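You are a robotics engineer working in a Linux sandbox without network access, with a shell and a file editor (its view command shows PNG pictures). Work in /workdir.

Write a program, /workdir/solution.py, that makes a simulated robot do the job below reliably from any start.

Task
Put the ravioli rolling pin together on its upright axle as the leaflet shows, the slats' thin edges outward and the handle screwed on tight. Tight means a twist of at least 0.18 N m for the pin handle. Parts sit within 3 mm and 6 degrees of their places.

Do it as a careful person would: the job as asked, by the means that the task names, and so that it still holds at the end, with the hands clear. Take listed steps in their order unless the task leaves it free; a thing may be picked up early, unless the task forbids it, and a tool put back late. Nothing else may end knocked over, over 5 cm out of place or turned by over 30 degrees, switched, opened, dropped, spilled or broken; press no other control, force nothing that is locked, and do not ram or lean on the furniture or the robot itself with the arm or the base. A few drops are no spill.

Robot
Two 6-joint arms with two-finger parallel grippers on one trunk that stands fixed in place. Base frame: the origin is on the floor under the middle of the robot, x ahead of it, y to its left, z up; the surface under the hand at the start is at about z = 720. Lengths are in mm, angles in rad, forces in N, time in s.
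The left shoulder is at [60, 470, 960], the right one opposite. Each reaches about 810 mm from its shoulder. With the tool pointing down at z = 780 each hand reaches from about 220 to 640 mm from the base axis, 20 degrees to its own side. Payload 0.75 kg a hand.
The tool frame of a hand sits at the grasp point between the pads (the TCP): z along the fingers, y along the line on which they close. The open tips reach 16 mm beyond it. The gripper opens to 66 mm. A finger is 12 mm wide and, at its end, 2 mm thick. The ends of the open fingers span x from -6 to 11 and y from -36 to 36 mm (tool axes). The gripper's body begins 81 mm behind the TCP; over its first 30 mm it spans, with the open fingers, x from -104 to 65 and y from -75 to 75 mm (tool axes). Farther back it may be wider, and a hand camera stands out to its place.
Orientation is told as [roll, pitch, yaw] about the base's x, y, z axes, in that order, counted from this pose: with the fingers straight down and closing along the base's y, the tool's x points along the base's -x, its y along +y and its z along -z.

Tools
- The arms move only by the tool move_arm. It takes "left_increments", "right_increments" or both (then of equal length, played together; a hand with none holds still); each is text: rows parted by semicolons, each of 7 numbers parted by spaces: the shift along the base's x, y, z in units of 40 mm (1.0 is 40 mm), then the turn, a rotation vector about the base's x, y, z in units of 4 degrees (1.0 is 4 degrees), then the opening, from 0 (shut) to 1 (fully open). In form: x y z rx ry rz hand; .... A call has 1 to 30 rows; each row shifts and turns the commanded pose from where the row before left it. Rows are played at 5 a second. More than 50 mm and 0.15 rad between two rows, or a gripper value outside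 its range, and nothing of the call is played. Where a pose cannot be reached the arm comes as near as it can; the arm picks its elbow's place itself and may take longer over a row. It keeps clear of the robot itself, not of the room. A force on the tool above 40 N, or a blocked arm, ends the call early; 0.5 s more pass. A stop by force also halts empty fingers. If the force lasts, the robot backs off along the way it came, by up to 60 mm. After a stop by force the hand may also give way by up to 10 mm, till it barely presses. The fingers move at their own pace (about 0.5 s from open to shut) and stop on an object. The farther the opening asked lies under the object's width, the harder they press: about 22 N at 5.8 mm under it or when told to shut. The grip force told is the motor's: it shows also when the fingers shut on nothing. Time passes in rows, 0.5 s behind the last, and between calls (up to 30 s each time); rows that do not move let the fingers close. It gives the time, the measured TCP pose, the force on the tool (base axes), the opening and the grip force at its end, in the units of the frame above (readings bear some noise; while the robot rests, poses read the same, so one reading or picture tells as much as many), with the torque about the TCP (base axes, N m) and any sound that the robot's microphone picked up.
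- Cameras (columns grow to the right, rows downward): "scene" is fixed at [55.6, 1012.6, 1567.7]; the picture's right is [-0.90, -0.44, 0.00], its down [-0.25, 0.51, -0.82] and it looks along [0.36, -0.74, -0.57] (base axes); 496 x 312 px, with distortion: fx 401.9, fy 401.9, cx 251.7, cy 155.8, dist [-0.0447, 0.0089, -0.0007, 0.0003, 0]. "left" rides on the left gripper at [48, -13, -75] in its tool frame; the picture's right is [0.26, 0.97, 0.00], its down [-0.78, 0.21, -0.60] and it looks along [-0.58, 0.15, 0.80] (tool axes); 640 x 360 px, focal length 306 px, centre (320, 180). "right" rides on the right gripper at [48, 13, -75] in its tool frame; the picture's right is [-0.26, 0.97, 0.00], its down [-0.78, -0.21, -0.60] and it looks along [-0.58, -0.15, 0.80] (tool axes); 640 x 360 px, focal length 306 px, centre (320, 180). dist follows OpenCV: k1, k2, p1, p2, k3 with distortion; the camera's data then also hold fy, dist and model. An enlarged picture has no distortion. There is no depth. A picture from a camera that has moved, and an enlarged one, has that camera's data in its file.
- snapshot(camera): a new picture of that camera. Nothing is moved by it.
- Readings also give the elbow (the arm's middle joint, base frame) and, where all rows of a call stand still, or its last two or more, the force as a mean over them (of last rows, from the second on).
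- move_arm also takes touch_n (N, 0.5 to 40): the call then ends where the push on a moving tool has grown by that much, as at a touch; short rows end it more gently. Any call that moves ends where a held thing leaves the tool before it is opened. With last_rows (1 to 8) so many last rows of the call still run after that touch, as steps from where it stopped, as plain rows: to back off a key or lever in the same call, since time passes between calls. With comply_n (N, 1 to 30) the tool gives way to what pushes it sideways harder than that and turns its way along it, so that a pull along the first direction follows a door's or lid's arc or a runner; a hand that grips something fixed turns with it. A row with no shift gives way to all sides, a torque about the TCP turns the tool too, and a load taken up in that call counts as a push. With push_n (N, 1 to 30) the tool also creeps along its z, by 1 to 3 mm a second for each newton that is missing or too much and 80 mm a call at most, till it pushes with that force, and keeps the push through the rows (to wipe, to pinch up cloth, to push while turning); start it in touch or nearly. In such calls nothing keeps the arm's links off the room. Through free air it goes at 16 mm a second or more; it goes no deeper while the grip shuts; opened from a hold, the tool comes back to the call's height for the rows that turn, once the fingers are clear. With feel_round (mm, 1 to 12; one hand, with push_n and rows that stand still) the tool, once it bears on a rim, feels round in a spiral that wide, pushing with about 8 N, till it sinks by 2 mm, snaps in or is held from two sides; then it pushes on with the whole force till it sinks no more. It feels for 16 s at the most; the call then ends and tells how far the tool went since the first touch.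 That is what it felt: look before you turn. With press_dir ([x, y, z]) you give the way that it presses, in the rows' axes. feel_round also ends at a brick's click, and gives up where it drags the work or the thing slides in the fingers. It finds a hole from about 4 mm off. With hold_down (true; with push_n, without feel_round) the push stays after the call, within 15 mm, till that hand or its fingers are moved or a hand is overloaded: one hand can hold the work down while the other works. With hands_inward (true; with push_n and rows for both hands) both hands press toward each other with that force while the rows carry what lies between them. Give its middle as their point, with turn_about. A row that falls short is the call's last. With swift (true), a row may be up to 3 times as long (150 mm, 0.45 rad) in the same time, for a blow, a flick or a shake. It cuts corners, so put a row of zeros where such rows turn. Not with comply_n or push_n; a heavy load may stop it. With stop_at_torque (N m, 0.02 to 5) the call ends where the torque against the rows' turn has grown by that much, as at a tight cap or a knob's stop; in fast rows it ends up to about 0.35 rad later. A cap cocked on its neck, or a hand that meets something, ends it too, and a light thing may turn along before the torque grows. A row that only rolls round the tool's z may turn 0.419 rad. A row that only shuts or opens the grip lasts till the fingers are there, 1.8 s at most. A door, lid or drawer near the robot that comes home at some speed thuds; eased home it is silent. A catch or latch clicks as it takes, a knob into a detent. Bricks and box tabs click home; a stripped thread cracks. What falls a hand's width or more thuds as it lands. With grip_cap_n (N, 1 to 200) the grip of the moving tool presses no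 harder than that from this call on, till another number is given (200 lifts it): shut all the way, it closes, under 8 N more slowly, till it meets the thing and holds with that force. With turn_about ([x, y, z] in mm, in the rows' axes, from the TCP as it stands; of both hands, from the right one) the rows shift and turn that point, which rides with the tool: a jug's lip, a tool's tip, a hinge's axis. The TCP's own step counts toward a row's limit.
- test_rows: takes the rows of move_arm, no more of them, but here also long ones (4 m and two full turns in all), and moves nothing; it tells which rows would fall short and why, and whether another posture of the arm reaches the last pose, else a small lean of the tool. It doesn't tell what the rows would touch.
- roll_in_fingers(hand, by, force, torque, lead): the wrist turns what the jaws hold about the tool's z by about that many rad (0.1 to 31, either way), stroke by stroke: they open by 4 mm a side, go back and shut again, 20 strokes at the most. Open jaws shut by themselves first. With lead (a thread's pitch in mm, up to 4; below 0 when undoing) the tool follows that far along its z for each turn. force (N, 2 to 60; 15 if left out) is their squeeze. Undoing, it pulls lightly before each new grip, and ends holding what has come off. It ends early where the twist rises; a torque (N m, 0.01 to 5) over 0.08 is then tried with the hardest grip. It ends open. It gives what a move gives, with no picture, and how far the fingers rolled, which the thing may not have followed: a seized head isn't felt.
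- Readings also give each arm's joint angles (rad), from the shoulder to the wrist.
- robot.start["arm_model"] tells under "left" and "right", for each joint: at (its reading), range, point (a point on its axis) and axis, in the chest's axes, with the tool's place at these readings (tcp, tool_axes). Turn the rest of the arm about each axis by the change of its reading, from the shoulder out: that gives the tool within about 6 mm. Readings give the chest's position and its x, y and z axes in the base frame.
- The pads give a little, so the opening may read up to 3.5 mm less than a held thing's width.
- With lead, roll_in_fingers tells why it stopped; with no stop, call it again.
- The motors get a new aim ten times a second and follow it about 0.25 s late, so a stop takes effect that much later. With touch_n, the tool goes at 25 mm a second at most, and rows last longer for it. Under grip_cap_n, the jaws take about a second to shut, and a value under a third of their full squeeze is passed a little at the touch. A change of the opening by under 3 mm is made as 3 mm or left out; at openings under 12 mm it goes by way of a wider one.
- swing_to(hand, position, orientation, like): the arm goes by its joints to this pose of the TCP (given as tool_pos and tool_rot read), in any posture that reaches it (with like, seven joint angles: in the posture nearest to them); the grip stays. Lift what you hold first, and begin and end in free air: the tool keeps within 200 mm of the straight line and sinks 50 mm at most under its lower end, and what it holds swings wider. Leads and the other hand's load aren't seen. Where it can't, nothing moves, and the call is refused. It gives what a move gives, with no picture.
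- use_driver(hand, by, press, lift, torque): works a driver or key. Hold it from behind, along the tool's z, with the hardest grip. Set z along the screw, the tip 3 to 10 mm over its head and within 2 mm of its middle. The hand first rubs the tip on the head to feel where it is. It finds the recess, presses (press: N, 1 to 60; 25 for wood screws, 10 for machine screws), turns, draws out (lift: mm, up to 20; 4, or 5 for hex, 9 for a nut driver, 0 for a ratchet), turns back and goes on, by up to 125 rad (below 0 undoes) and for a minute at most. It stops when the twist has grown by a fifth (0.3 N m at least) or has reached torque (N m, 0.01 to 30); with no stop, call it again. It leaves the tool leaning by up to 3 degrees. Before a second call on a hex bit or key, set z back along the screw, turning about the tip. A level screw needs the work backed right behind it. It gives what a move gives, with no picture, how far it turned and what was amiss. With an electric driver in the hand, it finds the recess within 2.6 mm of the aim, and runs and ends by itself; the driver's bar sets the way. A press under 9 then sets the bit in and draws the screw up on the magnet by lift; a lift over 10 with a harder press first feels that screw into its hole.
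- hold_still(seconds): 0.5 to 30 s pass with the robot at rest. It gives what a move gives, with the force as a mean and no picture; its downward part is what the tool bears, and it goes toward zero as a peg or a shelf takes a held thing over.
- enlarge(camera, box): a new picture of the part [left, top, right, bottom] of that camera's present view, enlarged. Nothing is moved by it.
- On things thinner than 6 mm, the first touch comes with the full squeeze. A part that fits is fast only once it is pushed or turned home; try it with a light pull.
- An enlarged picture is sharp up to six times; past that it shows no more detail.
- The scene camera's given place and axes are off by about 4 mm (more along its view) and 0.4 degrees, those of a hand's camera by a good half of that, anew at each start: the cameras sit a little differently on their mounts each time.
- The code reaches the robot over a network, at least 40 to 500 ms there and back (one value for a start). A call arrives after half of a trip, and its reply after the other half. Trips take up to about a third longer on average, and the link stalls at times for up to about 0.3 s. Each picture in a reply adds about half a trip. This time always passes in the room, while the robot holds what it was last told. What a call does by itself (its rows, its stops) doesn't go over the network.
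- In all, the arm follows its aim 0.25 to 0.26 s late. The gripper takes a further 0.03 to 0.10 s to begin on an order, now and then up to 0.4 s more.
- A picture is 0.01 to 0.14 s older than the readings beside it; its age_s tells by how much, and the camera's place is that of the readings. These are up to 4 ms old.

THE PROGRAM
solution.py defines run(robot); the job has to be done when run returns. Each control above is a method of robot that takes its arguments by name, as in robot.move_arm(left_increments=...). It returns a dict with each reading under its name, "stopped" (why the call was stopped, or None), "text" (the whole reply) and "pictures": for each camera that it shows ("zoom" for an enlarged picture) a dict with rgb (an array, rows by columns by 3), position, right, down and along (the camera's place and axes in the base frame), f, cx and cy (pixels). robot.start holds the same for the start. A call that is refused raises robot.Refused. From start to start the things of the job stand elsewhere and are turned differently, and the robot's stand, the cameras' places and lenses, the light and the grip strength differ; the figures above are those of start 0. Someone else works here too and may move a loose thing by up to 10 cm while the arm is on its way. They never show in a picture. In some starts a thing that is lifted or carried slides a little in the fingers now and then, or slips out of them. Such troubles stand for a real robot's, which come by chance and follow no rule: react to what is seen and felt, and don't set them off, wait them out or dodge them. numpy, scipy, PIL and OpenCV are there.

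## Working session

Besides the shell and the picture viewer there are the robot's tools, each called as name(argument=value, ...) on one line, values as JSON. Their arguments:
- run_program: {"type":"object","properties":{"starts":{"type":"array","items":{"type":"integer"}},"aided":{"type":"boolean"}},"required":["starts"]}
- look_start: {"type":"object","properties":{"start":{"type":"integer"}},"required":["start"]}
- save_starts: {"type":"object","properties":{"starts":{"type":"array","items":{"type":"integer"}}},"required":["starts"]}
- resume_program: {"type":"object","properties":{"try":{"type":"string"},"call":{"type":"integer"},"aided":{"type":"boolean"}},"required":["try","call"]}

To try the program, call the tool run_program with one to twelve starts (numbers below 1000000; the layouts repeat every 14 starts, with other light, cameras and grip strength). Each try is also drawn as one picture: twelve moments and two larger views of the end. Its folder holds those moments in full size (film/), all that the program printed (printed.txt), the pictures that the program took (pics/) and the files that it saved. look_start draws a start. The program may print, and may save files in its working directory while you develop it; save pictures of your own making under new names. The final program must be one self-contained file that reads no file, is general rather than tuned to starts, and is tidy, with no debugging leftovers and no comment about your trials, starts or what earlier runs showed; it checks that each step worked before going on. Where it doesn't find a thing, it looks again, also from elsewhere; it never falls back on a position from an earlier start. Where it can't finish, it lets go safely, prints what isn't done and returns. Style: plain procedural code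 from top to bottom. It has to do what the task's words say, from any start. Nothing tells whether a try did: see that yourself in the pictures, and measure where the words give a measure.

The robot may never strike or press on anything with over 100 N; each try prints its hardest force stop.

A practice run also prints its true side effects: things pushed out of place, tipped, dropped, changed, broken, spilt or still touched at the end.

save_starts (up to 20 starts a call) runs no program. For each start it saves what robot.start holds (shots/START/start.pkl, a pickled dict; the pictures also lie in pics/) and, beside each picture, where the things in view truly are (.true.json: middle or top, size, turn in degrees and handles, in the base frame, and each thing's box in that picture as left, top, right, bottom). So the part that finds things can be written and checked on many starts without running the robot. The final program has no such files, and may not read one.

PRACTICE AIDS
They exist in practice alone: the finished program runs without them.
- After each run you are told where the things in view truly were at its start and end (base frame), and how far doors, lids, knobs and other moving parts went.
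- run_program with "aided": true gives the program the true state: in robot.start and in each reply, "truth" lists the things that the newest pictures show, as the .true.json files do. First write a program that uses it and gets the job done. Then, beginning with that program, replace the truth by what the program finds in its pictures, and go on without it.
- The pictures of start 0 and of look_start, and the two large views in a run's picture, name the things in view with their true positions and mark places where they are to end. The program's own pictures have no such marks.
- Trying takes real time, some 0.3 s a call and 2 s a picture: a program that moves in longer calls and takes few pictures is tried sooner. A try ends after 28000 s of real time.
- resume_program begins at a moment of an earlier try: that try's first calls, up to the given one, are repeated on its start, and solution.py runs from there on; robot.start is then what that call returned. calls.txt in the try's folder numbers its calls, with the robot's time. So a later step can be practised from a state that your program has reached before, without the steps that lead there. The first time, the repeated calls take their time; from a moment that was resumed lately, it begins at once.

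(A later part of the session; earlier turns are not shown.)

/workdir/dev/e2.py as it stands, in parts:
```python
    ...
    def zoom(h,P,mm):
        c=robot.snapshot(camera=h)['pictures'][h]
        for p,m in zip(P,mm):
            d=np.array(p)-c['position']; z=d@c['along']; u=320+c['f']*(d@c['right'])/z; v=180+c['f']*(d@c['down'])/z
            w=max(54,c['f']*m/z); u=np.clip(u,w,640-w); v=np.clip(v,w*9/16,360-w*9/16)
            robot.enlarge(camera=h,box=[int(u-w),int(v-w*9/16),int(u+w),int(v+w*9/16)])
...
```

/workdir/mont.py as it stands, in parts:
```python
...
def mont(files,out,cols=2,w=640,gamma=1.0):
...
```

```bash
cd /workdir && cat dev/t3.py dev/t8.py dev/viz.py dev/e3.py dev/k0.py tab.py mont.py; python3 tab.py
```

```text
for f in ['p1_geom','p2_shapes','p3_edges','p4_arm','viz']: exec(open(f'/workdir/dev/{f}.py').read())
def moved(shape,M):
    s={k:v.copy() for k,v in shape.items()}
    s['edges'][:,:2]=carry(M,s['edges'][:,:2]); s['edges'][:,2:]=s['edges'][:,2:]@M[:3,:3].T
    s['faces'][:,:3]=carry(M,s['faces'][:,:3]); s['faces'][:,3]=s['faces'][:,3]@M[:3,:3].T
    return s
KIND={'notched disc':'disc','spacer sleeve':'sleeve','long slat':'slat','end collar':'collar','pin handle':'handle','pin axle':'axle','slat holder':'holder'}
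def truth(s):
    T={}
    for c in ['scene','left','right']:
        for t in json.load(open(f'/workdir/shots/{s}/pics/000_{c}.true.json'))['things']: T[(t['name'],tuple(t['centre']))]=t
    out=[]
    for t in T.values():
        k=KIND.get(t['name']); p=np.array(t['centre']); R=turn(2,np.radians(t['yaw']))
        if k is None: continue
        if k in('axle','holder'): p[2]=720
        if k=='handle': R=R@turn(1,np.radians(t['tilt']))
        out.append((k,pose(p,R)))
    return out
def setup(start):
    for h in HANDS:
        m=start['arm_model'][h]
        ARMS[h]=dict(mirror=m['axis'][0][2],shoulder=np.array(m['point'][1])+[0,0,960],limits=np.delete(np.array(m['range']),2,0))
def tp(r,h): return pose(r[h+'_tool_pos'],Rotation.from_euler('xyz',r[h+'_tool_rot']).as_matrix()@TOOL_DOWN)
if __name__=='__main__':
  res={};ims=[]
  for s in [0,4,8]:
    log=pickle.load(open(f'runs/008_start{s}/log.pkl','rb')); setup(log[0][2])
    sc=joined(*[moved(SHAPES[k],M) for k,M in truth(s) if k!='handle'])
    mount={h:inverse(tp(log[0][2],h))@prepare(log[0][2]['pictures'][h])['read'] for h in HANDS}
    print(s,[(h,mount[h][:3].round(3).tolist()) for h in HANDS])
    for i,(n,k,r) in enumerate(log):
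        if 'left_joint angles' in r: last=r
        if n!='snapshot': continue
        h=k['camera']
        if i>len(log)-22: continue
        v=prepare(r['pictures'][h]); v['grey']=np.median(v['warmth'][v['level']>.25])
        g=inverse(v['read']); sp=np.diag(np.r_[[8,8,8],np.radians([3,3,3])]**2)
        best=None
        for it in range(5):
            J=np.array([offset(g,inverse(nudge(np.eye(4),e*1e-4))@g)/1e-4 for e in np.eye(6)]).T
            f=fit_shape(v,sc,g,J@sp@J.T)
            if f and (best is None or f['share']>best['share']): best=f
        if best is None: continue
        q=nearest_posture(h,v['read']@inverse(mount[h]),np.delete(last[h+'_joint angles'],2))
        res.setdefault((s,h),[]).append(dict(q=q,read=v['read'],true=inverse(best['frame']),share=best['share'],info=best['information'],mount=mount[h],i=i,force=last[h+'_force']))
        if s==0 and len(ims)<6: ims.append(draw(v,[(sc,best['frame'],(0,255,0))]))
  pickle.dump(res,open('dev/cal.pkl','wb')); mont(ims,'pics/m.png')
  for k,L in res.items(): print(k,np.array([l['share'] for l in L]))
__name__='x'; exec(open('/workdir/dev/t3.py').read())
for f in ['p2_shapes','p5_map']: exec(open(f'/workdir/dev/{f}.py').read())
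class Fake:
    def snapshot(s,camera): return s.r
def report(s):
    T=truth(s); o=[]
    for t in THINGS:
        k,M=min([x for x in T if x[0]==t['kind']],key=lambda x:np.linalg.norm(x[1][:3,3]-t['frame'][:3,3]))
        o.append('%s %.1f'%(k[:2],np.linalg.norm(M[:3,3]-t['frame'][:3,3]))+('!%d'%t['missed'] if t['missed'] else ''))
    return ' '.join(o)
if len(sys.argv)>1:
  s=int(sys.argv[1]); log=pickle.load(open(f'runs/008_start{s}/log.pkl','rb')); set_up_arms(log[0][2]); R=Fake(); R.start=log[0][2]; ims=[]; cnt={'left':0,'right':0}
  for i,(n,k,r) in enumerate(log[:-22]):
    if 'left_joint angles' in r:
        for h in HANDS: note_joints(h,np.delete(r[h+'_joint angles'],2))
    if n=='snapshot':
        h=k['camera']; cnt[h]+=1
        if cnt[h]>7: continue
        R.r=r; t=time.time(); v=take_picture(R,h)
        if cnt[h]==1: observe_fingers(h,v)
        observe_all(h,v); discover(h,v)
        print(i,h[0],'%.1fs'%(time.time()-t),report(s))
        if cnt[h]<3: ims.append(draw(v,[(a,b,(0,255,0)) for a,b in blockers_for(h)]))
  for h in HANDS: print(ARMS[h]['errors'][:6]*1000,ARMS[h]['errors'][12:])
  mont(ims,'pics/m.png')
import json,glob,pickle,sys,time
from PIL import Image
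def load(path):
    c=json.load(open(path.replace('.png','.json'))); c['rgb']=np.asarray(Image.open(path).convert('RGB')); return c
def draw(view,items,scale=1,gamma=.7,img=None):
    im=(255*np.clip(view['rgb'],0,1)**gamma).astype('uint8') if img is None else img
    if img is None and scale!=1: im=cv2.resize(im,None,fx=scale,fy=scale,interpolation=cv2.INTER_CUBIC)
    for k,(shape,frame,col) in enumerate(items):
        p,a,r=outline(view,shape,frame,count=400)
        for u in (project(view,carry(frame,p))+.5)*scale-.5: cv2.circle(im,(int(round(u[0]*16)),int(round(u[1]*16))),8,col,-1,cv2.LINE_AA,4)
    return im
np.set_printoptions(precision=2,suppress=True,linewidth=200)
sys.path.insert(0,'/workdir')
from mont import mont
import pickle
class Rec:
    def __init__(s,robot): s.r=robot; s.start=robot.start; s.Refused=robot.Refused; s.log=[('start',{},robot.start)]
    def __getattr__(s,n):
        def f(**k):
            r=getattr(s.r,n)(**k); s.log.append((n,k,r)); return r
        return f
def run(robot):
    robot=Rec(robot); rng=np.random.default_rng(1)
    Q={}
    for h in HANDS:
        m=robot.start['arm_model'][h]
        ARMS[h]=dict(mirror=m['axis'][0][2],shoulder=np.array(m['point'][1])+[0,0,960],limits=np.delete(np.array(m['range']),2,0)); Q[h]=np.delete(np.array(m['at']),2)
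    def clear(h,q):
        c,r=arm_balls(h,q,hand_balls(66)); d=room_distance(c)
        for b in [(0,0,40,720,990)]: d=np.minimum(d,block_distance(c-[535,45,0],b))
        d=np.minimum(d,c[...,2]-885)
        return (d-r).min()
    def ok(h,a,b): return clear(h,a+(b-a)*np.linspace(0,1,30)[:,None])>35
    def hop(h,q):
        M=forward(h,q)[0]
        r=robot.swing_to(hand=h,position=M[:3,3].tolist(),orientation=Rotation.from_matrix(M[:3,:3]@TOOL_DOWN).as_euler('xyz').tolist(),like=np.insert(q,2,0).tolist())
        m=np.delete(r[h+'_joint angles'],2)
        if abs(m-q).max()>.08 or r['stopped']: print('off',h,q.round(2),m,r['stopped'])
    def go(h,q):
        n=int(np.ceil(abs(q-Q[h]).max()/1.0)); a=Q[h]
        for i in range(1,n+1): hop(h,a+(q-a)*i/n)
        Q[h]=q
    def jog(h,d):
        M=forward(h,Q[h])[0];N=forward(h,Q[h]+d)[0];Q[h]=Q[h]+d
        row=np.r_[(N[:3,3]-M[:3,3])/40,np.degrees(Rotation.from_matrix(N[:3,:3]@M[:3,:3].T).as_rotvec())/4]/3
        r=robot.move_arm(**{h+'_increments':';'.join([' '.join('%.5f'%x for x in row)+' 1']*3+['0 0 0 0 0 0 1']*2)}); robot.log[-1][1]['q']=Q[h]
    park=np.array([-0.2,-0.6,1.7,0,1.6,0])
    for h in HANDS: go(h,np.r_[Q[h][0],-0.3,1.3,Q[h][3:]]); go(h,park)
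    robot.enlarge(camera='scene',box=[100,60,400,250])
    for h in HANDS:
        k=0
        while k<18:
            sg=1 if h=='left' else -1
            p=np.array([rng.uniform(280,560),sg*rng.uniform(-60,350),rng.uniform(930,1130)])
            M=pose(p,tool_axes(rng.uniform(-2,2)-sg*.7,rng.uniform(0,1.5),rng.random()<.7))
            cam=carry(M,[48,0,-75]); al=M[:3,:3]@[-.58,-.15*-sg,.8]
            d=np.array([500,40,780])-cam
            if al@d/np.linalg.norm(d)<.93: continue
            qs=[q for q in postures(h,M) if joint_room(h,q)>.15 and abs(q[4])>.3 and ok(h,Q[h],q)]
            if not qs: continue
            go(h,qs[rng.integers(len(qs))]); k+=1
            if k%6==0:
                for s in (1,-1):
                    jog(h,s*np.full(6,.04)); jog(h,-s*np.full(6,.04)); robot.snapshot(camera=h)
                    r=robot.hold_still(seconds=4)
            else: robot.snapshot(camera=h)
        for i in range(100):
            v=(Q[h]+park)/2+rng.normal(size=6)*.01*i
            if joint_room(h,v)>.1 and ok(h,Q[h],v) and ok(h,v,park): break
        go(h,v); go(h,park)
    # fingers against the wall
    for h,sg in [('left',1),('right',-1)]:
        go(h,postures(h,pose([480,sg*400,1200],tool_axes(0,1.2,False)))[0])
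        for g in (1,.6,.3,0):
            robot.move_arm(**{h+'_increments':';'.join(['0 0 0 0 0 0 %f'%g]*4)}); robot.snapshot(camera=h)
    pickle.dump(robot.log,open('log.pkl','wb'))
    print([t for t in robot.log[-1][2].get('truth',[]) if t['name']=='leaflet'])
import numpy as np, pickle
from scipy.spatial.transform import Rotation as Ro
R0=np.diag([-1.,1,-1])
SH={'left':np.array([60,470,960.]),'right':np.array([60,-470,960.])}
MI={'left':-1,'right':1}
LO=np.array([-3.054,-1.815,0.035,-3.054,-1.8326,-3.054]);HI=np.array([3.054,1.2217,3.1067,3.054,2.199,3.054])
def Rz(a): c,s=np.cos(a),np.sin(a); return np.array([[c,-s,0],[s,c,0],[0,0,1.]])
def Ry(a): c,s=np.cos(a),np.sin(a); return np.array([[c,0,s],[0,1.,0],[-s,0,c]])
def T(R,p): M=np.eye(4); M[:3,:3]=R; M[:3,3]=p; return M
def rpy(R): return [float(x) for x in Ro.from_matrix(R@R0.T).as_euler('xyz')]
def tool(az,tilt,up=True):
    az,tilt=np.radians([az,tilt])
    z=np.array([np.sin(tilt)*np.cos(az),np.sin(tilt)*np.sin(az),-np.cos(tilt)])
    y=np.array([-np.sin(az),np.cos(az),0])*(-1 if up else 1)
    return np.c_[np.cross(y,z),y,z]
def fk(h,q):
    m=MI[h]; R=Rz(m*q[0])@Ry(q[1]); p=SH[h]+R@[60,0,300]
    R=R@Ry(q[2]); p=p+R@[0,0,300]
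    R=R@Rz(m*q[3])@Ry(q[4])@Rz(m*q[5])
    return T(R,p+R@[0,0,200])
def qs(r,h): return np.delete(np.array(r[h+'_joint angles']),2)
def pose(r,h): return T(Ro.from_euler('xyz',r[h+'_tool_rot']).as_matrix()@R0,r[h+'_tool_pos'])
class Rec:
    def __init__(s,robot): s.r=robot; s.start=robot.start; s.Refused=robot.Refused; s.log=[('start',{},robot.start)]
    def __getattr__(s,n):
        def f(**k):
            r=getattr(s.r,n)(**k); s.log.append((n,k,r)); return r
        return f
    def save(s): pickle.dump(s.log,open('log.pkl','wb'))
def rows(L): return ';'.join(' '.join('%.5f'%x for x in list(np.array(l[:3])/40)+list(np.degrees(l[3:6])/4)+[l[6]]) for l in L)
import json,pickle,sys
import numpy as np
for s in range(14):
    T={}
    for c in ['scene','left','right']:
        for t in json.load(open(f'shots/{s}/pics/000_{c}.true.json'))['things']:
            T[(t['name'],tuple(t['centre']))]=t
    d=pickle.load(open(f'shots/{s}/start.pkl','rb'))
    print('== start',s,d['left_tool_pos'],d['right_tool_pos'],d['chest position'],d['pictures']['scene']['position'],len(T))
    for k in sorted(T):
        t=T[k]; print('  ',t['name'],t['centre'],t['size'],t['yaw'],t['tilt'],t['foot_top_z'])
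import sys,glob
from PIL import Image
import numpy as np
def mont(files,out,cols=2,w=640,gamma=1.0):
    ims=[Image.open(f).convert('RGB') if isinstance(f,str) else Image.fromarray(f) for f in files]
    h=w*360//640
    W=Image.new('RGB',(w*cols,h*((len(ims)+cols-1)//cols)))
    for i,im in enumerate(ims):
        s=min(w/im.width,h/im.height)
        im=im.resize((int(im.width*s),int(im.height*s)),Image.LANCZOS)
        if gamma!=1: im=Image.fromarray((255*(np.asarray(im)/255.)**gamma).astype('uint8'))
        W.paste(im,(w*(i%cols),h*(i//cols)))
    W.save(out)
if __name__=='__main__':
    d=glob.glob(f'runs/{sys.argv[1]}*')[0]
    f=sorted(glob.glob(d+'/pics/*.png'))
    a,b=int(sys.argv[2]),int(sys.argv[3])
    g=float(sys.argv[4]) if len(sys.argv)>4 else 1
    cols=int(sys.argv[5]) if len(sys.argv)>5 else 2
    print(len(f),[x.split('/')[-1] for x in f[a:b]])
    mont(f[a:b],'pics/m.png',cols,1280//cols,g)
== start 0 [342.1, 241.9, 1085.0] [283.0, -53.8, 1060.7] [0.0, -0.1, 960.0] [  55.6 1012.6 1567.7] 15
   end collar [670.0, 119.0, 724.0] [58.0, 58.0, 8.0] 34.0 0 [720.0, 728.0]
   long slat [477.0, 152.0, 804.0] [14.0, 11.0, 152.0] -180.0 0 [728.0, 879.0]
   long slat [477.0, 208.0, 804.0] [14.0, 11.0, 152.0] -180.0 0 [728.0, 879.0]
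   long slat [533.0, 152.0, 804.0] [14.0, 11.0, 152.0] -180.0 0 [728.0, 879.0]
   long slat [533.0, 208.0, 804.0] [14.0, 11.0, 152.0] -180.0 0 [728.0, 879.0]
   notched disc [329.0, -289.0, 724.0] [58.0, 58.0, 8.0] -2.0 0 [720.0, 728.0]
   notched disc [343.0, -105.0, 724.0] [58.0, 58.0, 8.0] 101.0 0 [720.0, 728.0]
   notched disc [476.0, -106.0, 724.0] [58.0, 58.0, 8.0] -47.0 0 [720.0, 728.0]
   notched disc [579.0, -175.0, 724.0] [58.0, 58.0, 8.0] 169.0 0 [720.0, 728.0]
   pin axle [535.0, 20.0, 859.0] [58.0, 58.0, 262.0] -90.0 0 [728.0, 990.0]
   pin handle [351.0, 142.0, 734.0] [30.0, 30.0, 80.0] 177.0 92 [718.0, 750.0]
   slat holder [505.0, 180.0, 747.0] [100.0, 100.0, 55.0] -90.0 0 [720.0, 775.0]
   spacer sleeve [251.0, 324.0, 740.0] [28.0, 28.0, 40.0] 158.0 0 [720.0, 760.0]
   spacer sleeve [562.0, 340.0, 740.0] [28.0, 28.0, 40.0] -32.0 0 [720.0, 760.0]
   spacer sleeve [676.0, 270.0, 740.0] [28.0, 28.0, 40.0] 97.0 0 [720.0, 760.0]
== start 1 [293.6, 198.8, 1109.0] [287.6, -10.8, 1065.7] [-0.2, 0.1, 959.9] [ 198.6  835.1 1431. ] 15
   end collar [540.0, 390.0, 724.0] [58.0, 58.0, 8.0] -14.0 0 [720.0, 728.0]
   long slat [484.0, 139.0, 804.0] [14.0, 11.0, 152.0] 179.0 0 [728.0, 879.0]
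   long slat [485.0, 195.0, 804.0] [14.0, 11.0, 152.0] 179.0 0 [728.0, 879.0]
   long slat [540.0, 139.0, 804.0] [14.0, 11.0, 152.0] 179.0 0 [728.0, 879.0]
   long slat [541.0, 195.0, 804.0] [14.0, 11.0, 152.0] 179.0 0 [728.0, 879.0]
   notched disc [289.0, -7.0, 724.0] [58.0, 58.0, 8.0] 142.0 0 [720.0, 728.0]
   notched disc [391.0, 98.0, 724.0] [58.0, 58.0, 8.0] 46.0 0 [720.0, 728.0]
   notched disc [448.0, -110.0, 724.0] [58.0, 58.0, 8.0] 158.0 0 [720.0, 728.0]
   notched disc [555.0, -200.0, 724.0] [58.0, 58.0, 8.0] 17.0 0 [720.0, 728.0]
   pin axle [535.0, 20.0, 859.0] [58.0, 58.0, 262.0] -90.0 0 [728.0, 990.0]
   pin handle [471.0, 291.0, 734.0] [30.0, 30.0, 80.0] 139.0 92 [718.0, 750.0]
   slat holder [512.0, 167.0, 747.0] [100.0, 100.0, 55.0] -91.0 0 [720.0, 775.0]
   spacer sleeve [337.0, 176.0, 740.0] [28.0, 28.0, 40.0] -109.0 0 [720.0, 760.0]
   spacer sleeve [343.0, 391.0, 740.0] [28.0, 28.0, 40.0] -31.0 0 [720.0, 760.0]
   spacer sleeve [628.0, 177.0, 740.0] [28.0, 28.0, 40.0] 146.0 0 [720.0, 760.0]
== start 2 [342.9, 331.4, 1050.2] [349.1, -42.9, 1021.9] [0.0, -0.0, 959.9] [-239.7  918.5 2295.2] 14
   end collar [509.0, 409.0, 724.0] [58.0, 58.0, 8.0] 148.0 0 [720.0, 728.0]
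   long slat [435.0, 246.0, 804.0] [14.0, 11.0, 152.0] 165.0 0 [728.0, 879.0]
   long slat [450.0, 300.0, 804.0] [14.0, 11.0, 152.0] 165.0 0 [728.0, 879.0]
   long slat [504.0, 285.0, 804.0] [14.0, 11.0, 152.0] 165.0 0 [728.0, 879.0]
   notched disc [359.0, 43.0, 724.0] [58.0, 58.0, 8.0] 146.0 0 [720.0, 728.0]
   notched disc [365.0, -265.0, 724.0] [58.0, 58.0, 8.0] -75.0 0 [720.0, 728.0]
   notched disc [496.0, -71.0, 724.0] [58.0, 58.0, 8.0] 28.0 0 [720.0, 728.0]
   notched disc [627.0, 264.0, 724.0] [58.0, 58.0, 8.0] -132.0 0 [720.0, 728.0]
   pin axle [535.0, 70.0, 859.0] [58.0, 58.0, 262.0] -90.0 0 [728.0, 990.0]
   pin handle [368.0, 493.0, 734.0] [30.0, 30.0, 80.0] -169.0 92 [718.0, 750.0]
   slat holder [470.0, 265.0, 747.0] [100.0, 100.0, 55.0] -105.0 0 [720.0, 775.0]
   spacer sleeve [357.0, 135.0, 740.0] [28.0, 28.0, 40.0] -157.0 0 [720.0, 760.0]
   spacer sleeve [587.0, 435.0, 740.0] [28.0, 28.0, 40.0] -13.0 0 [720.0, 760.0]
   spacer sleeve [614.0, 169.0, 740.0] [28.0, 28.0, 40.0] 51.0 0 [720.0, 760.0]
== start 3 [365.3, 203.5, 1024.2] [344.0, -74.5, 1022.9] [0.1, 0.1, 960.1] [ -10.6  821.5 1413.9] 15
   end collar [498.0, 461.0, 724.0] [58.0, 58.0, 8.0] 133.0 0 [720.0, 728.0]
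   long slat [527.0, 166.0, 804.0] [14.0, 11.0, 152.0] 159.0 0 [728.0, 879.0]
   long slat [546.0, 218.0, 804.0] [14.0, 11.0, 152.0] 159.0 0 [728.0, 879.0]
   long slat [579.0, 146.0, 804.0] [14.0, 11.0, 152.0] 159.0 0 [728.0, 879.0]
   long slat [599.0, 199.0, 804.0] [14.0, 11.0, 152.0] 159.0 0 [728.0, 879.0]
   notched disc [316.0, 22.0, 724.0] [58.0, 58.0, 8.0] 140.0 0 [720.0, 728.0]
   notched disc [385.0, -330.0, 724.0] [58.0, 58.0, 8.0] -64.0 0 [720.0, 728.0]
   notched disc [495.0, -99.0, 724.0] [58.0, 58.0, 8.0] 27.0 0 [720.0, 728.0]
   notched disc [509.0, -194.0, 724.0] [58.0, 58.0, 8.0] 99.0 0 [720.0, 728.0]
   pin axle [535.0, 20.0, 859.0] [58.0, 58.0, 262.0] -90.0 0 [728.0, 990.0]
   pin handle [613.0, 349.0, 734.0] [30.0, 30.0, 80.0] -43.0 92 [718.0, 750.0]
   slat holder [563.0, 182.0, 747.0] [100.0, 100.0, 55.0] -111.0 0 [720.0, 775.0]
   spacer sleeve [311.0, 215.0, 740.0] [28.0, 28.0, 40.0] 178.0 0 [720.0, 760.0]
   spacer sleeve [434.0, 199.0, 740.0] [28.0, 28.0, 40.0] 72.0 0 [720.0, 760.0]
   spacer sleeve [468.0, 148.0, 740.0] [28.0, 28.0, 40.0] -7.0 0 [720.0, 760.0]
== start 4 [380.9, 332.5, 1084.2] [349.9, -37.6, 1022.1] [0.1, -0.0, 959.9] [ 478.1 -653.8 1462.1] 15
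   end collar [411.0, -8.0, 724.0] [58.0, 58.0, 8.0] -1.0 0 [720.0, 728.0]
   long slat [504.0, 219.0, 804.0] [14.0, 11.0, 152.0] -172.0 0 [728.0, 879.0]
   long slat [512.0, 164.0, 804.0] [14.0, 11.0, 152.0] -172.0 0 [728.0, 879.0]
   long slat [559.0, 227.0, 804.0] [14.0, 11.0, 152.0] -172.0 0 [728.0, 879.0]
   long slat [568.0, 172.0, 804.0] [14.0, 11.0, 152.0] -172.0 0 [728.0, 879.0]
   notched disc [306.0, -89.0, 724.0] [58.0, 58.0, 8.0] 80.0 0 [720.0, 728.0]
   notched disc [378.0, 134.0, 724.0] [58.0, 58.0, 8.0] -108.0 0 [720.0, 728.0]
   notched disc [401.0, -200.0, 724.0] [58.0, 58.0, 8.0] 162.0 0 [720.0, 728.0]
   notched disc [533.0, -130.0, 724.0] [58.0, 58.0, 8.0] -179.0 0 [720.0, 728.0]
   pin axle [535.0, 20.0, 859.0] [58.0, 58.0, 262.0] -90.0 0 [728.0, 990.0]
   pin handle [294.0, 305.0, 734.0] [30.0, 30.0, 80.0] -14.0 92 [718.0, 750.0]
   slat holder [536.0, 196.0, 747.0] [100.0, 100.0, 55.0] -82.0 0 [720.0, 775.0]
   spacer sleeve [261.0, 213.0, 740.0] [28.0, 28.0, 40.0] 9.0 0 [720.0, 760.0]
   spacer sleeve [455.0, 332.0, 740.0] [28.0, 28.0, 40.0] 3.0 0 [720.0, 760.0]
   spacer sleeve [612.0, 372.0, 740.0] [28.0, 28.0, 40.0] 21.0 0 [720.0, 760.0]
== start 5 [296.0, 195.2, 1126.4] [277.9, -78.2, 1084.2] [-0.1, -0.0, 959.9] [  69.3 1045.9 1717.5] 15
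   end collar [506.0, 339.0, 724.0] [58.0, 58.0, 8.0] 118.0 0 [720.0, 728.0]
   long slat [455.0, 134.0, 804.0] [14.0, 11.0, 152.0] 170.0 0 [728.0, 879.0]
   long slat [465.0, 189.0, 804.0] [14.0, 11.0, 152.0] 170.0 0 [728.0, 879.0]
   long slat [511.0, 124.0, 804.0] [14.0, 11.0, 152.0] 170.0 0 [728.0, 879.0]
   long slat [520.0, 180.0, 804.0] [14.0, 11.0, 152.0] 170.0 0 [728.0, 879.0]
   notched disc [309.0, -32.0, 724.0] [58.0, 58.0, 8.0] 175.0 0 [720.0, 728.0]
   notched disc [421.0, -16.0, 724.0] [58.0, 58.0, 8.0] -26.0 0 [720.0, 728.0]
   notched disc [451.0, -119.0, 724.0] [58.0, 58.0, 8.0] 105.0 0 [720.0, 728.0]
   notched disc [460.0, -269.0, 724.0] [58.0, 58.0, 8.0] -140.0 0 [720.0, 728.0]
   pin axle [535.0, 20.0, 859.0] [58.0, 58.0, 262.0] -90.0 0 [728.0, 990.0]
   pin handle [627.0, 148.0, 734.0] [30.0, 30.0, 80.0] -40.0 92 [718.0, 750.0]
   slat holder [488.0, 157.0, 747.0] [100.0, 100.0, 55.0] -100.0 0 [720.0, 775.0]
   spacer sleeve [315.0, 126.0, 740.0] [28.0, 28.0, 40.0] 166.0 0 [720.0, 760.0]
   spacer sleeve [607.0, 415.0, 740.0] [28.0, 28.0, 40.0] 1.0 0 [720.0, 760.0]
   spacer sleeve [631.0, 328.0, 740.0] [28.0, 28.0, 40.0] 124.0 0 [720.0, 760.0]
== start 6 [325.7, 137.5, 1023.9] [264.1, -117.1, 1067.8] [0.0, 0.2, 960.0] [ 189.3  792.8 1484.7] 15
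   end collar [624.0, 85.0, 724.0] [58.0, 58.0, 8.0] -88.0 0 [720.0, 728.0]
   long slat [453.0, 168.0, 804.0] [14.0, 11.0, 152.0] -171.0 0 [728.0, 879.0]
   long slat [461.0, 113.0, 804.0] [14.0, 11.0, 152.0] -171.0 0 [728.0, 879.0]
   long slat [508.0, 176.0, 804.0] [14.0, 11.0, 152.0] -171.0 0 [728.0, 879.0]
   long slat [517.0, 121.0, 804.0] [14.0, 11.0, 152.0] -171.0 0 [728.0, 879.0]
   notched disc [316.0, -98.0, 724.0] [58.0, 58.0, 8.0] 18.0 0 [720.0, 728.0]
   notched disc [402.0, -17.0, 724.0] [58.0, 58.0, 8.0] -179.0 0 [720.0, 728.0]
   notched disc [527.0, -130.0, 724.0] [58.0, 58.0, 8.0] -49.0 0 [720.0, 728.0]
   notched disc [688.0, -168.0, 724.0] [58.0, 58.0, 8.0] -77.0 0 [720.0, 728.0]
   pin axle [535.0, 20.0, 859.0] [58.0, 58.0, 262.0] -90.0 0 [728.0, 990.0]
   pin handle [322.0, 103.0, 734.0] [30.0, 30.0, 80.0] 95.0 92 [718.0, 750.0]
   slat holder [485.0, 144.0, 747.0] [100.0, 100.0, 55.0] -81.0 0 [720.0, 775.0]
   spacer sleeve [365.0, 204.0, 740.0] [28.0, 28.0, 40.0] -105.0 0 [720.0, 760.0]
   spacer sleeve [605.0, 344.0, 740.0] [28.0, 28.0, 40.0] 46.0 0 [720.0, 760.0]
   spacer sleeve [609.0, 190.0, 740.0] [28.0, 28.0, 40.0] 19.0 0 [720.0, 760.0]
== start 7 [291.0, 749.4, 1015.3] [281.9, -59.1, 1050.1] [-0.1, 0.0, 960.1] [ 256.4 -675.  1478.6] 14
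   end collar [300.0, 213.0, 724.0] [58.0, 58.0, 8.0] -143.0 0 [720.0, 728.0]
   long slat [535.0, 252.0, 804.0] [14.0, 11.0, 152.0] 159.0 0 [728.0, 879.0]
   long slat [555.0, 305.0, 804.0] [14.0, 11.0, 152.0] 159.0 0 [728.0, 879.0]
   long slat [587.0, 232.0, 804.0] [14.0, 11.0, 152.0] 159.0 0 [728.0, 879.0]
   long slat [607.0, 284.0, 804.0] [14.0, 11.0, 152.0] 159.0 0 [728.0, 879.0]
   notched disc [343.0, 64.0, 724.0] [58.0, 58.0, 8.0] -105.0 0 [720.0, 728.0]
   notched disc [345.0, -59.0, 724.0] [58.0, 58.0, 8.0] 104.0 0 [720.0, 728.0]
   notched disc [427.0, -175.0, 724.0] [58.0, 58.0, 8.0] 45.0 0 [720.0, 728.0]
   notched disc [600.0, -309.0, 724.0] [58.0, 58.0, 8.0] -70.0 0 [720.0, 728.0]
   pin axle [535.0, 70.0, 859.0] [58.0, 58.0, 262.0] -90.0 0 [728.0, 990.0]
   pin handle [420.0, 191.0, 734.0] [30.0, 30.0, 80.0] -155.0 92 [718.0, 750.0]
   spacer sleeve [526.0, 444.0, 740.0] [28.0, 28.0, 40.0] 144.0 0 [720.0, 760.0]
   spacer sleeve [560.0, 552.0, 740.0] [28.0, 28.0, 40.0] 6.0 0 [720.0, 760.0]
   spacer sleeve [562.0, 383.0, 740.0] [28.0, 28.0, 40.0] -161.0 0 [720.0, 760.0]
== start 8 [337.1, 247.8, 1066.7] [283.5, -52.6, 1065.9] [0.2, -0.1, 960.1] [ 379.8  896.5 1458.8] 15
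   end collar [628.0, 107.0, 724.0] [58.0, 58.0, 8.0] -32.0 0 [720.0, 728.0]
   long slat [466.0, 168.0, 804.0] [14.0, 11.0, 152.0] 180.0 0 [728.0, 879.0]
   long slat [466.0, 224.0, 804.0] [14.0, 11.0, 152.0] 180.0 0 [728.0, 879.0]
   long slat [522.0, 168.0, 804.0] [14.0, 11.0, 152.0] 180.0 0 [728.0, 879.0]
   long slat [522.0, 224.0, 804.0] [14.0, 11.0, 152.0] 180.0 0 [728.0, 879.0]
   notched disc [363.0, -234.0, 724.0] [58.0, 58.0, 8.0] 46.0 0 [720.0, 728.0]
   notched disc [481.0, -100.0, 724.0] [58.0, 58.0, 8.0] -96.0 0 [720.0, 728.0]
   notched disc [614.0, -311.0, 724.0] [58.0, 58.0, 8.0] 171.0 0 [720.0, 728.0]
   notched disc [628.0, -96.0, 724.0] [58.0, 58.0, 8.0] -81.0 0 [720.0, 728.0]
   pin axle [535.0, 20.0, 859.0] [58.0, 58.0, 262.0] -90.0 0 [728.0, 990.0]
   pin handle [470.0, 477.0, 734.0] [30.0, 30.0, 80.0] -60.0 92 [718.0, 750.0]
   slat holder [494.0, 196.0, 747.0] [100.0, 100.0, 55.0] -90.0 0 [720.0, 775.0]
   spacer sleeve [389.0, 322.0, 740.0] [28.0, 28.0, 40.0] 76.0 0 [720.0, 760.0]
   spacer sleeve [438.0, 105.0, 740.0] [28.0, 28.0, 40.0] -133.0 0 [720.0, 760.0]
   spacer sleeve [501.0, 305.0, 740.0] [28.0, 28.0, 40.0] -69.0 0 [720.0, 760.0]
== start 9 [288.5, 206.0, 1140.2] [338.5, -97.7, 1023.3] [-0.0, -0.1, 959.9] [ 240.2 -746.2 1445.2] 15
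   end collar [392.0, 285.0, 724.0] [58.0, 58.0, 8.0] -15.0 0 [720.0, 728.0]
   long slat [488.0, 161.0, 804.0] [14.0, 11.0, 152.0] 143.0 0 [728.0, 879.0]
   long slat [522.0, 206.0, 804.0] [14.0, 11.0, 152.0] 143.0 0 [728.0, 879.0]
   long slat [533.0, 127.0, 804.0] [14.0, 11.0, 152.0] 143.0 0 [728.0, 879.0]
   long slat [566.0, 172.0, 804.0] [14.0, 11.0, 152.0] 143.0 0 [728.0, 879.0]
   notched disc [365.0, -207.0, 724.0] [58.0, 58.0, 8.0] -65.0 0 [720.0, 728.0]
   notched disc [374.0, -36.0, 724.0] [58.0, 58.0, 8.0] 179.0 0 [720.0, 728.0]
   notched disc [524.0, -314.0, 724.0] [58.0, 58.0, 8.0] -144.0 0 [720.0, 728.0]
   notched disc [578.0, -125.0, 724.0] [58.0, 58.0, 8.0] -97.0 0 [720.0, 728.0]
   pin axle [535.0, 20.0, 859.0] [58.0, 58.0, 262.0] -90.0 0 [728.0, 990.0]
   pin handle [548.0, 281.0, 734.0] [30.0, 30.0, 80.0] 174.0 92 [718.0, 750.0]
   slat holder [527.0, 167.0, 747.0] [100.0, 100.0, 55.0] -127.0 0 [720.0, 775.0]
   spacer sleeve [384.0, 118.0, 740.0] [28.0, 28.0, 40.0] -138.0 0 [720.0, 760.0]
   spacer sleeve [527.0, 366.0, 740.0] [28.0, 28.0, 40.0] 164.0 0 [720.0, 760.0]
   spacer sleeve [645.0, 355.0, 740.0] [28.0, 28.0, 40.0] 0.0 0 [720.0, 760.0]
== start 10 [352.1, 224.5, 1024.4] [278.4, -75.8, 1067.0] [-0.1, 0.1, 960.2] [ -88.4 1093.9 1564.3] 15
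   end collar [634.0, 134.0, 724.0] [58.0, 58.0, 8.0] 116.0 0 [720.0, 728.0]
   long slat [479.0, 174.0, 804.0] [14.0, 11.0, 152.0] 177.0 0 [728.0, 879.0]
   long slat [482.0, 230.0, 804.0] [14.0, 11.0, 152.0] 177.0 0 [728.0, 879.0]
   long slat [535.0, 172.0, 804.0] [14.0, 11.0, 152.0] 177.0 0 [728.0, 879.0]
   long slat [537.0, 228.0, 804.0] [14.0, 11.0, 152.0] 177.0 0 [728.0, 879.0]
   notched disc [349.0, -58.0, 724.0] [58.0, 58.0, 8.0] -156.0 0 [720.0, 728.0]
   notched disc [358.0, 47.0, 724.0] [58.0, 58.0, 8.0] 30.0 0 [720.0, 728.0]
   notched disc [424.0, -239.0, 724.0] [58.0, 58.0, 8.0] -176.0 0 [720.0, 728.0]
   notched disc [634.0, -252.0, 724.0] [58.0, 58.0, 8.0] -37.0 0 [720.0, 728.0]
   pin axle [535.0, 20.0, 859.0] [58.0, 58.0, 262.0] -90.0 0 [728.0, 990.0]
   pin handle [561.0, 368.0, 734.0] [30.0, 30.0, 80.0] -153.0 92 [718.0, 750.0]
   slat holder [508.0, 201.0, 747.0] [100.0, 100.0, 55.0] -93.0 0 [720.0, 775.0]
   spacer sleeve [386.0, 254.0, 740.0] [28.0, 28.0, 40.0] -43.0 0 [720.0, 760.0]
   spacer sleeve [475.0, 341.0, 740.0] [28.0, 28.0, 40.0] 27.0 0 [720.0, 760.0]
   spacer sleeve [617.0, 459.0, 740.0] [28.0, 28.0, 40.0] 77.0 0 [720.0, 760.0]
== start 11 [349.3, 231.2, 1075.8] [286.2, -32.8, 1065.1] [-0.0, 0.1, 960.1] [ 216.2 -554.5 1550. ] 15
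   end collar [631.0, 376.0, 724.0] [58.0, 58.0, 8.0] -34.0 0 [720.0, 728.0]
   long slat [477.0, 202.0, 804.0] [14.0, 11.0, 152.0] 180.0 0 [728.0, 879.0]
   long slat [477.0, 258.0, 804.0] [14.0, 11.0, 152.0] 180.0 0 [728.0, 879.0]
   long slat [533.0, 202.0, 804.0] [14.0, 11.0, 152.0] 180.0 0 [728.0, 879.0]
   long slat [533.0, 258.0, 804.0] [14.0, 11.0, 152.0] 180.0 0 [728.0, 879.0]
   notched disc [234.0, -153.0, 724.0] [58.0, 58.0, 8.0] -26.0 0 [720.0, 728.0]
   notched disc [392.0, -107.0, 724.0] [58.0, 58.0, 8.0] -36.0 0 [720.0, 728.0]
   notched disc [399.0, 85.0, 724.0] [58.0, 58.0, 8.0] -165.0 0 [720.0, 728.0]
   notched disc [580.0, -34.0, 724.0] [58.0, 58.0, 8.0] 29.0 0 [720.0, 728.0]
   pin axle [535.0, 70.0, 859.0] [58.0, 58.0, 262.0] -90.0 0 [728.0, 990.0]
   pin handle [621.0, 246.0, 734.0] [30.0, 30.0, 80.0] 28.0 92 [718.0, 750.0]
   slat holder [505.0, 230.0, 747.0] [100.0, 100.0, 55.0] -90.0 0 [720.0, 775.0]
   spacer sleeve [412.0, 219.0, 740.0] [28.0, 28.0, 40.0] -86.0 0 [720.0, 760.0]
   spacer sleeve [481.0, 493.0, 740.0] [28.0, 28.0, 40.0] -98.0 0 [720.0, 760.0]
   spacer sleeve [670.0, 127.0, 740.0] [28.0, 28.0, 40.0] 22.0 0 [720.0, 760.0]
== start 12 [304.7, 180.6, 1089.4] [335.0, -110.7, 1023.6] [0.0, -0.1, 960.2] [  61.2  796.2 1448.8] 15
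   end collar [561.0, 361.0, 724.0] [58.0, 58.0, 8.0] 66.0 0 [720.0, 728.0]
   long slat [489.0, 190.0, 804.0] [14.0, 11.0, 152.0] -146.0 0 [728.0, 879.0]
   long slat [520.0, 143.0, 804.0] [14.0, 11.0, 152.0] -146.0 0 [728.0, 879.0]
   long slat [535.0, 221.0, 804.0] [14.0, 11.0, 152.0] -146.0 0 [728.0, 879.0]
   long slat [566.0, 174.0, 804.0] [14.0, 11.0, 152.0] -146.0 0 [728.0, 879.0]
   notched disc [318.0, -147.0, 724.0] [58.0, 58.0, 8.0] 62.0 0 [720.0, 728.0]
   notched disc [348.0, 49.0, 724.0] [58.0, 58.0, 8.0] 86.0 0 [720.0, 728.0]
   notched disc [556.0, -278.0, 724.0] [58.0, 58.0, 8.0] -169.0 0 [720.0, 728.0]
   notched disc [575.0, -115.0, 724.0] [58.0, 58.0, 8.0] 100.0 0 [720.0, 728.0]
   pin axle [535.0, 20.0, 859.0] [58.0, 58.0, 262.0] -90.0 0 [728.0, 990.0]
   pin handle [292.0, 197.0, 734.0] [30.0, 30.0, 80.0] 75.0 92 [718.0, 750.0]
   slat holder [527.0, 182.0, 747.0] [100.0, 100.0, 55.0] -56.0 0 [720.0, 775.0]
   spacer sleeve [405.0, 300.0, 740.0] [28.0, 28.0, 40.0] 12.0 0 [720.0, 760.0]
   spacer sleeve [645.0, 128.0, 740.0] [28.0, 28.0, 40.0] 126.0 0 [720.0, 760.0]
   spacer sleeve [657.0, 283.0, 740.0] [28.0, 28.0, 40.0] 78.0 0 [720.0, 760.0]
== start 13 [347.7, 233.2, 1025.0] [277.9, -78.2, 1060.6] [-0.0, 0.1, 960.0] [ 272.9 -637.2 1481.5] 15
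   end collar [441.0, 298.0, 724.0] [58.0, 58.0, 8.0] -111.0 0 [720.0, 728.0]
   long slat [561.0, 188.0, 804.0] [14.0, 11.0, 152.0] -143.0 0 [728.0, 879.0]
   long slat [595.0, 144.0, 804.0] [14.0, 11.0, 152.0] -143.0 0 [728.0, 879.0]
   long slat [605.0, 222.0, 804.0] [14.0, 11.0, 152.0] -143.0 0 [728.0, 879.0]
   long slat [639.0, 178.0, 804.0] [14.0, 11.0, 152.0] -143.0 0 [728.0, 879.0]
   notched disc [339.0, -44.0, 724.0] [58.0, 58.0, 8.0] -113.0 0 [720.0, 728.0]
   notched disc [436.0, -20.0, 724.0] [58.0, 58.0, 8.0] -173.0 0 [720.0, 728.0]
   notched disc [500.0, -215.0, 724.0] [58.0, 58.0, 8.0] 145.0 0 [720.0, 728.0]
   notched disc [644.0, -230.0, 724.0] [58.0, 58.0, 8.0] -135.0 0 [720.0, 728.0]
   pin axle [535.0, 20.0, 859.0] [58.0, 58.0, 262.0] -90.0 0 [728.0, 990.0]
   pin handle [499.0, 396.0, 734.0] [30.0, 30.0, 80.0] -6.0 92 [718.0, 750.0]
   slat holder [600.0, 183.0, 747.0] [100.0, 100.0, 55.0] -53.0 0 [720.0, 775.0]
   spacer sleeve [464.0, 459.0, 740.0] [28.0, 28.0, 40.0] 21.0 0 [720.0, 760.0]
   spacer sleeve [466.0, 185.0, 740.0] [28.0, 28.0, 40.0] 2.0 0 [720.0, 760.0]
   spacer sleeve [650.0, 440.0, 740.0] [28.0, 28.0, 40.0] 21.0 0 [720.0, 760.0]
```

View /workdir/start0/pics/000_scene.png

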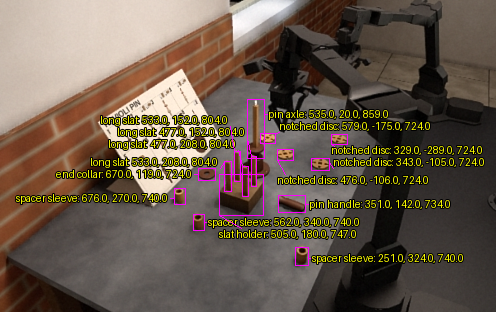

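```bash
cd /workdir && ls runs/ && ls runs/007_start0/pics/*.png | wc -l && python3 -c "
from mont import mont
import glob
f=[glob.glob('runs/007_start0/pics/%03d*.png'%i)[0] for i in (62,67,63,72,75,81,87,93)]
mont(f,'pics/m.png',2,640,0.7)"
```

```text
002_start1
003_start0
004_start0
005_start0
006_start0
007_start0
008_start0
008_start4
008_start8
20
```

View /workdir/pics/m.png

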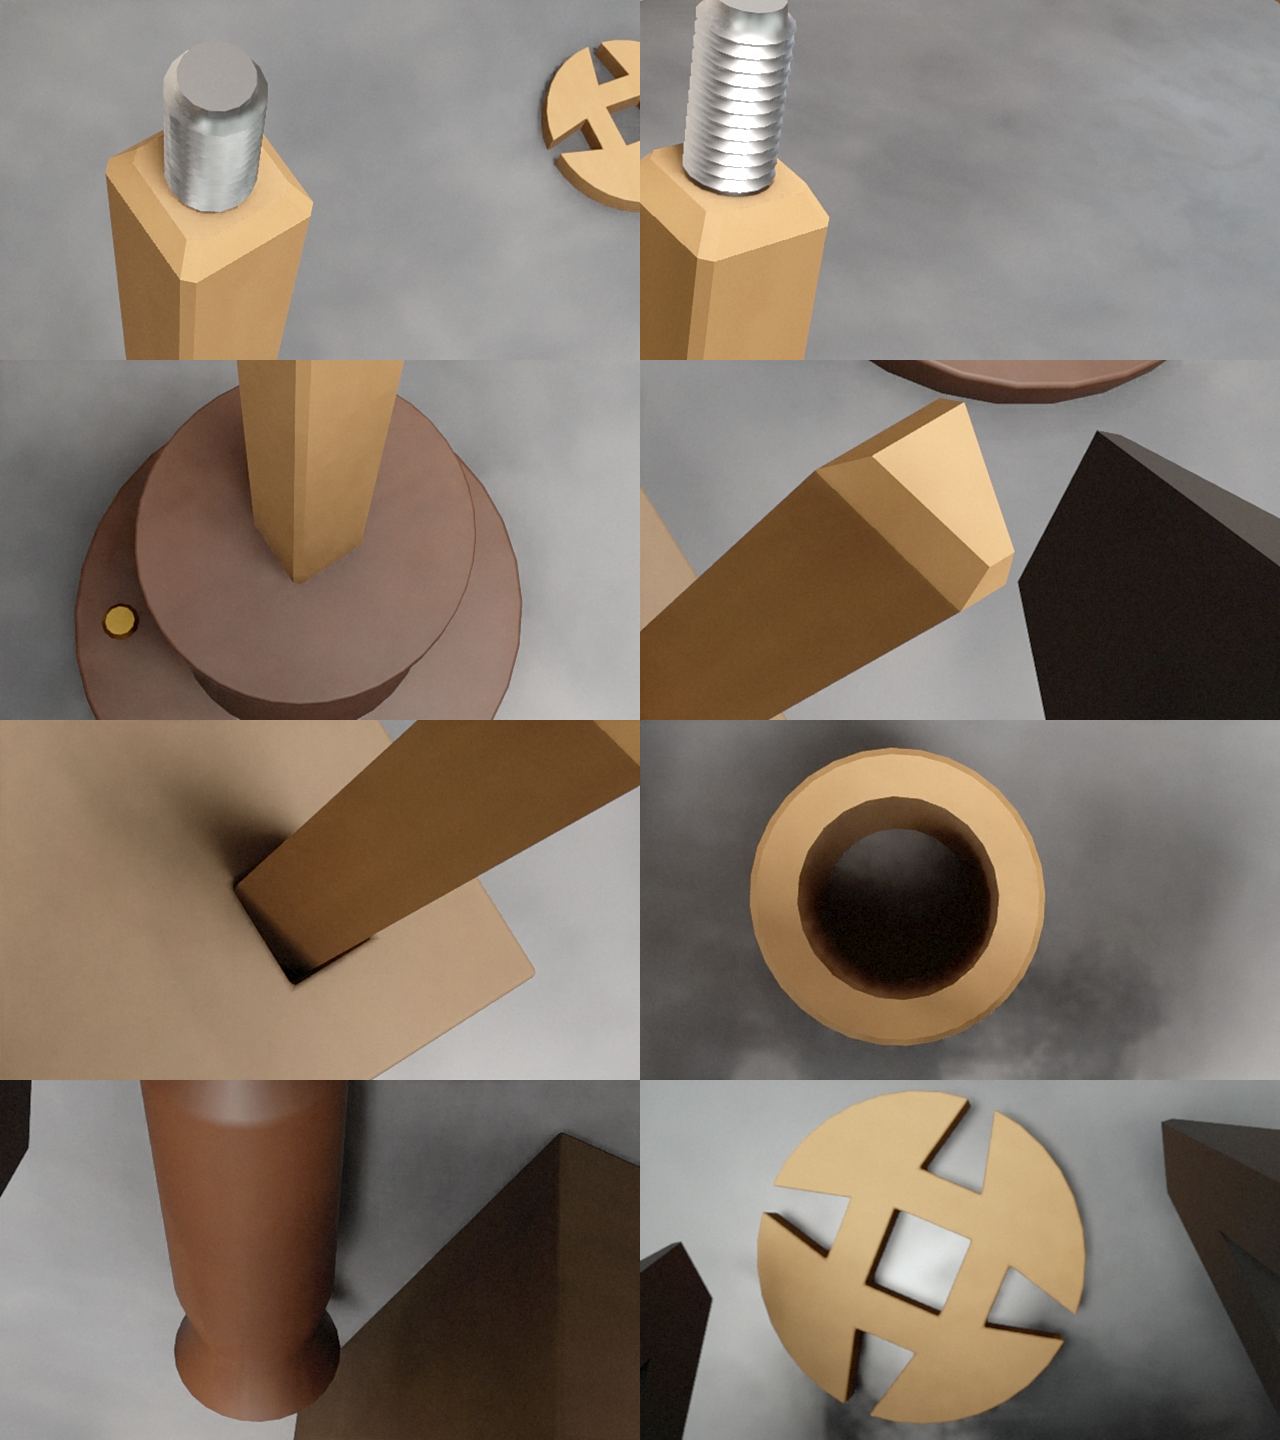

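```bash
cd /workdir && ls runs/00[2-7]*/pics/*.png | head -80; ls pics; ls runs/007_start0
```

```text
runs/002_start1/pics/000_left.png
runs/002_start1/pics/000_right.png
runs/002_start1/pics/000_scene.png
runs/003_start0/pics/000_left.png
runs/003_start0/pics/000_right.png
runs/003_start0/pics/000_scene.png
runs/003_start0/pics/001_zoom.png
runs/003_start0/pics/002_zoom.png
runs/003_start0/pics/003_zoom.png
runs/003_start0/pics/004_zoom.png
runs/003_start0/pics/005_zoom.png
runs/003_start0/pics/008_left.png
runs/004_start0/pics/000_left.png
runs/004_start0/pics/000_right.png
runs/004_start0/pics/000_scene.png
runs/004_start0/pics/002_left.png
runs/004_start0/pics/004_left.png
runs/004_start0/pics/005_zoom.png
runs/004_start0/pics/006_zoom.png
runs/004_start0/pics/008_zoom.png
runs/004_start0/pics/009_zoom.png
runs/005_start0/pics/000_left.png
runs/005_start0/pics/000_right.png
runs/005_start0/pics/000_scene.png
runs/005_start0/pics/003_right.png
runs/005_start0/pics/005_zoom.png
runs/005_start0/pics/007_right.png
runs/005_start0/pics/008_zoom.png
runs/005_start0/pics/011_right.png
runs/005_start0/pics/012_zoom.png
runs/005_start0/pics/015_left.png
runs/005_start0/pics/016_zoom.png
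runs/005_start0/pics/018_left.png
runs/005_start0/pics/019_zoom.png
runs/006_start0/pics/000_left.png
runs/006_start0/pics/000_right.png
runs/006_start0/pics/000_scene.png
runs/007_start0/pics/000_left.png
runs/007_start0/pics/000_right.png
runs/007_start0/pics/000_scene.png
runs/007_start0/pics/061_left.png
runs/007_start0/pics/062_zoom.png
runs/007_start0/pics/063_zoom.png
runs/007_start0/pics/066_left.png
runs/007_start0/pics/067_zoom.png
runs/007_start0/pics/071_left.png
runs/007_start0/pics/072_zoom.png
runs/007_start0/pics/073_zoom.png
runs/007_start0/pics/074_zoom.png
runs/007_start0/pics/075_zoom.png
runs/007_start0/pics/076_zoom.png
runs/007_start0/pics/080_left.png
runs/007_start0/pics/081_zoom.png
runs/007_start0/pics/086_left.png
runs/007_start0/pics/087_zoom.png
runs/007_start0/pics/092_right.png
runs/007_start0/pics/093_zoom.png
m.png
m2.png
calls.txt
film
film.png
hyst.pkl
log.pkl
pics
printed.txt
solution.py
```

```bash
cd /workdir && python3 -c "
from mont import mont
import glob
f=sorted(glob.glob('runs/004_start0/pics/00[4-9]*.png'))+sorted(glob.glob('runs/005_start0/pics/0*zoom.png'))
print(f)
mont(f,'pics/m.png',2,640,0.8)"
```

```text
['runs/004_start0/pics/004_left.png', 'runs/004_start0/pics/005_zoom.png', 'runs/004_start0/pics/006_zoom.png', 'runs/004_start0/pics/008_zoom.png', 'runs/004_start0/pics/009_zoom.png', 'runs/005_start0/pics/005_zoom.png', 'runs/005_start0/pics/008_zoom.png', 'runs/005_start0/pics/012_zoom.png', 'runs/005_start0/pics/016_zoom.png', 'runs/005_start0/pics/019_zoom.png']
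```

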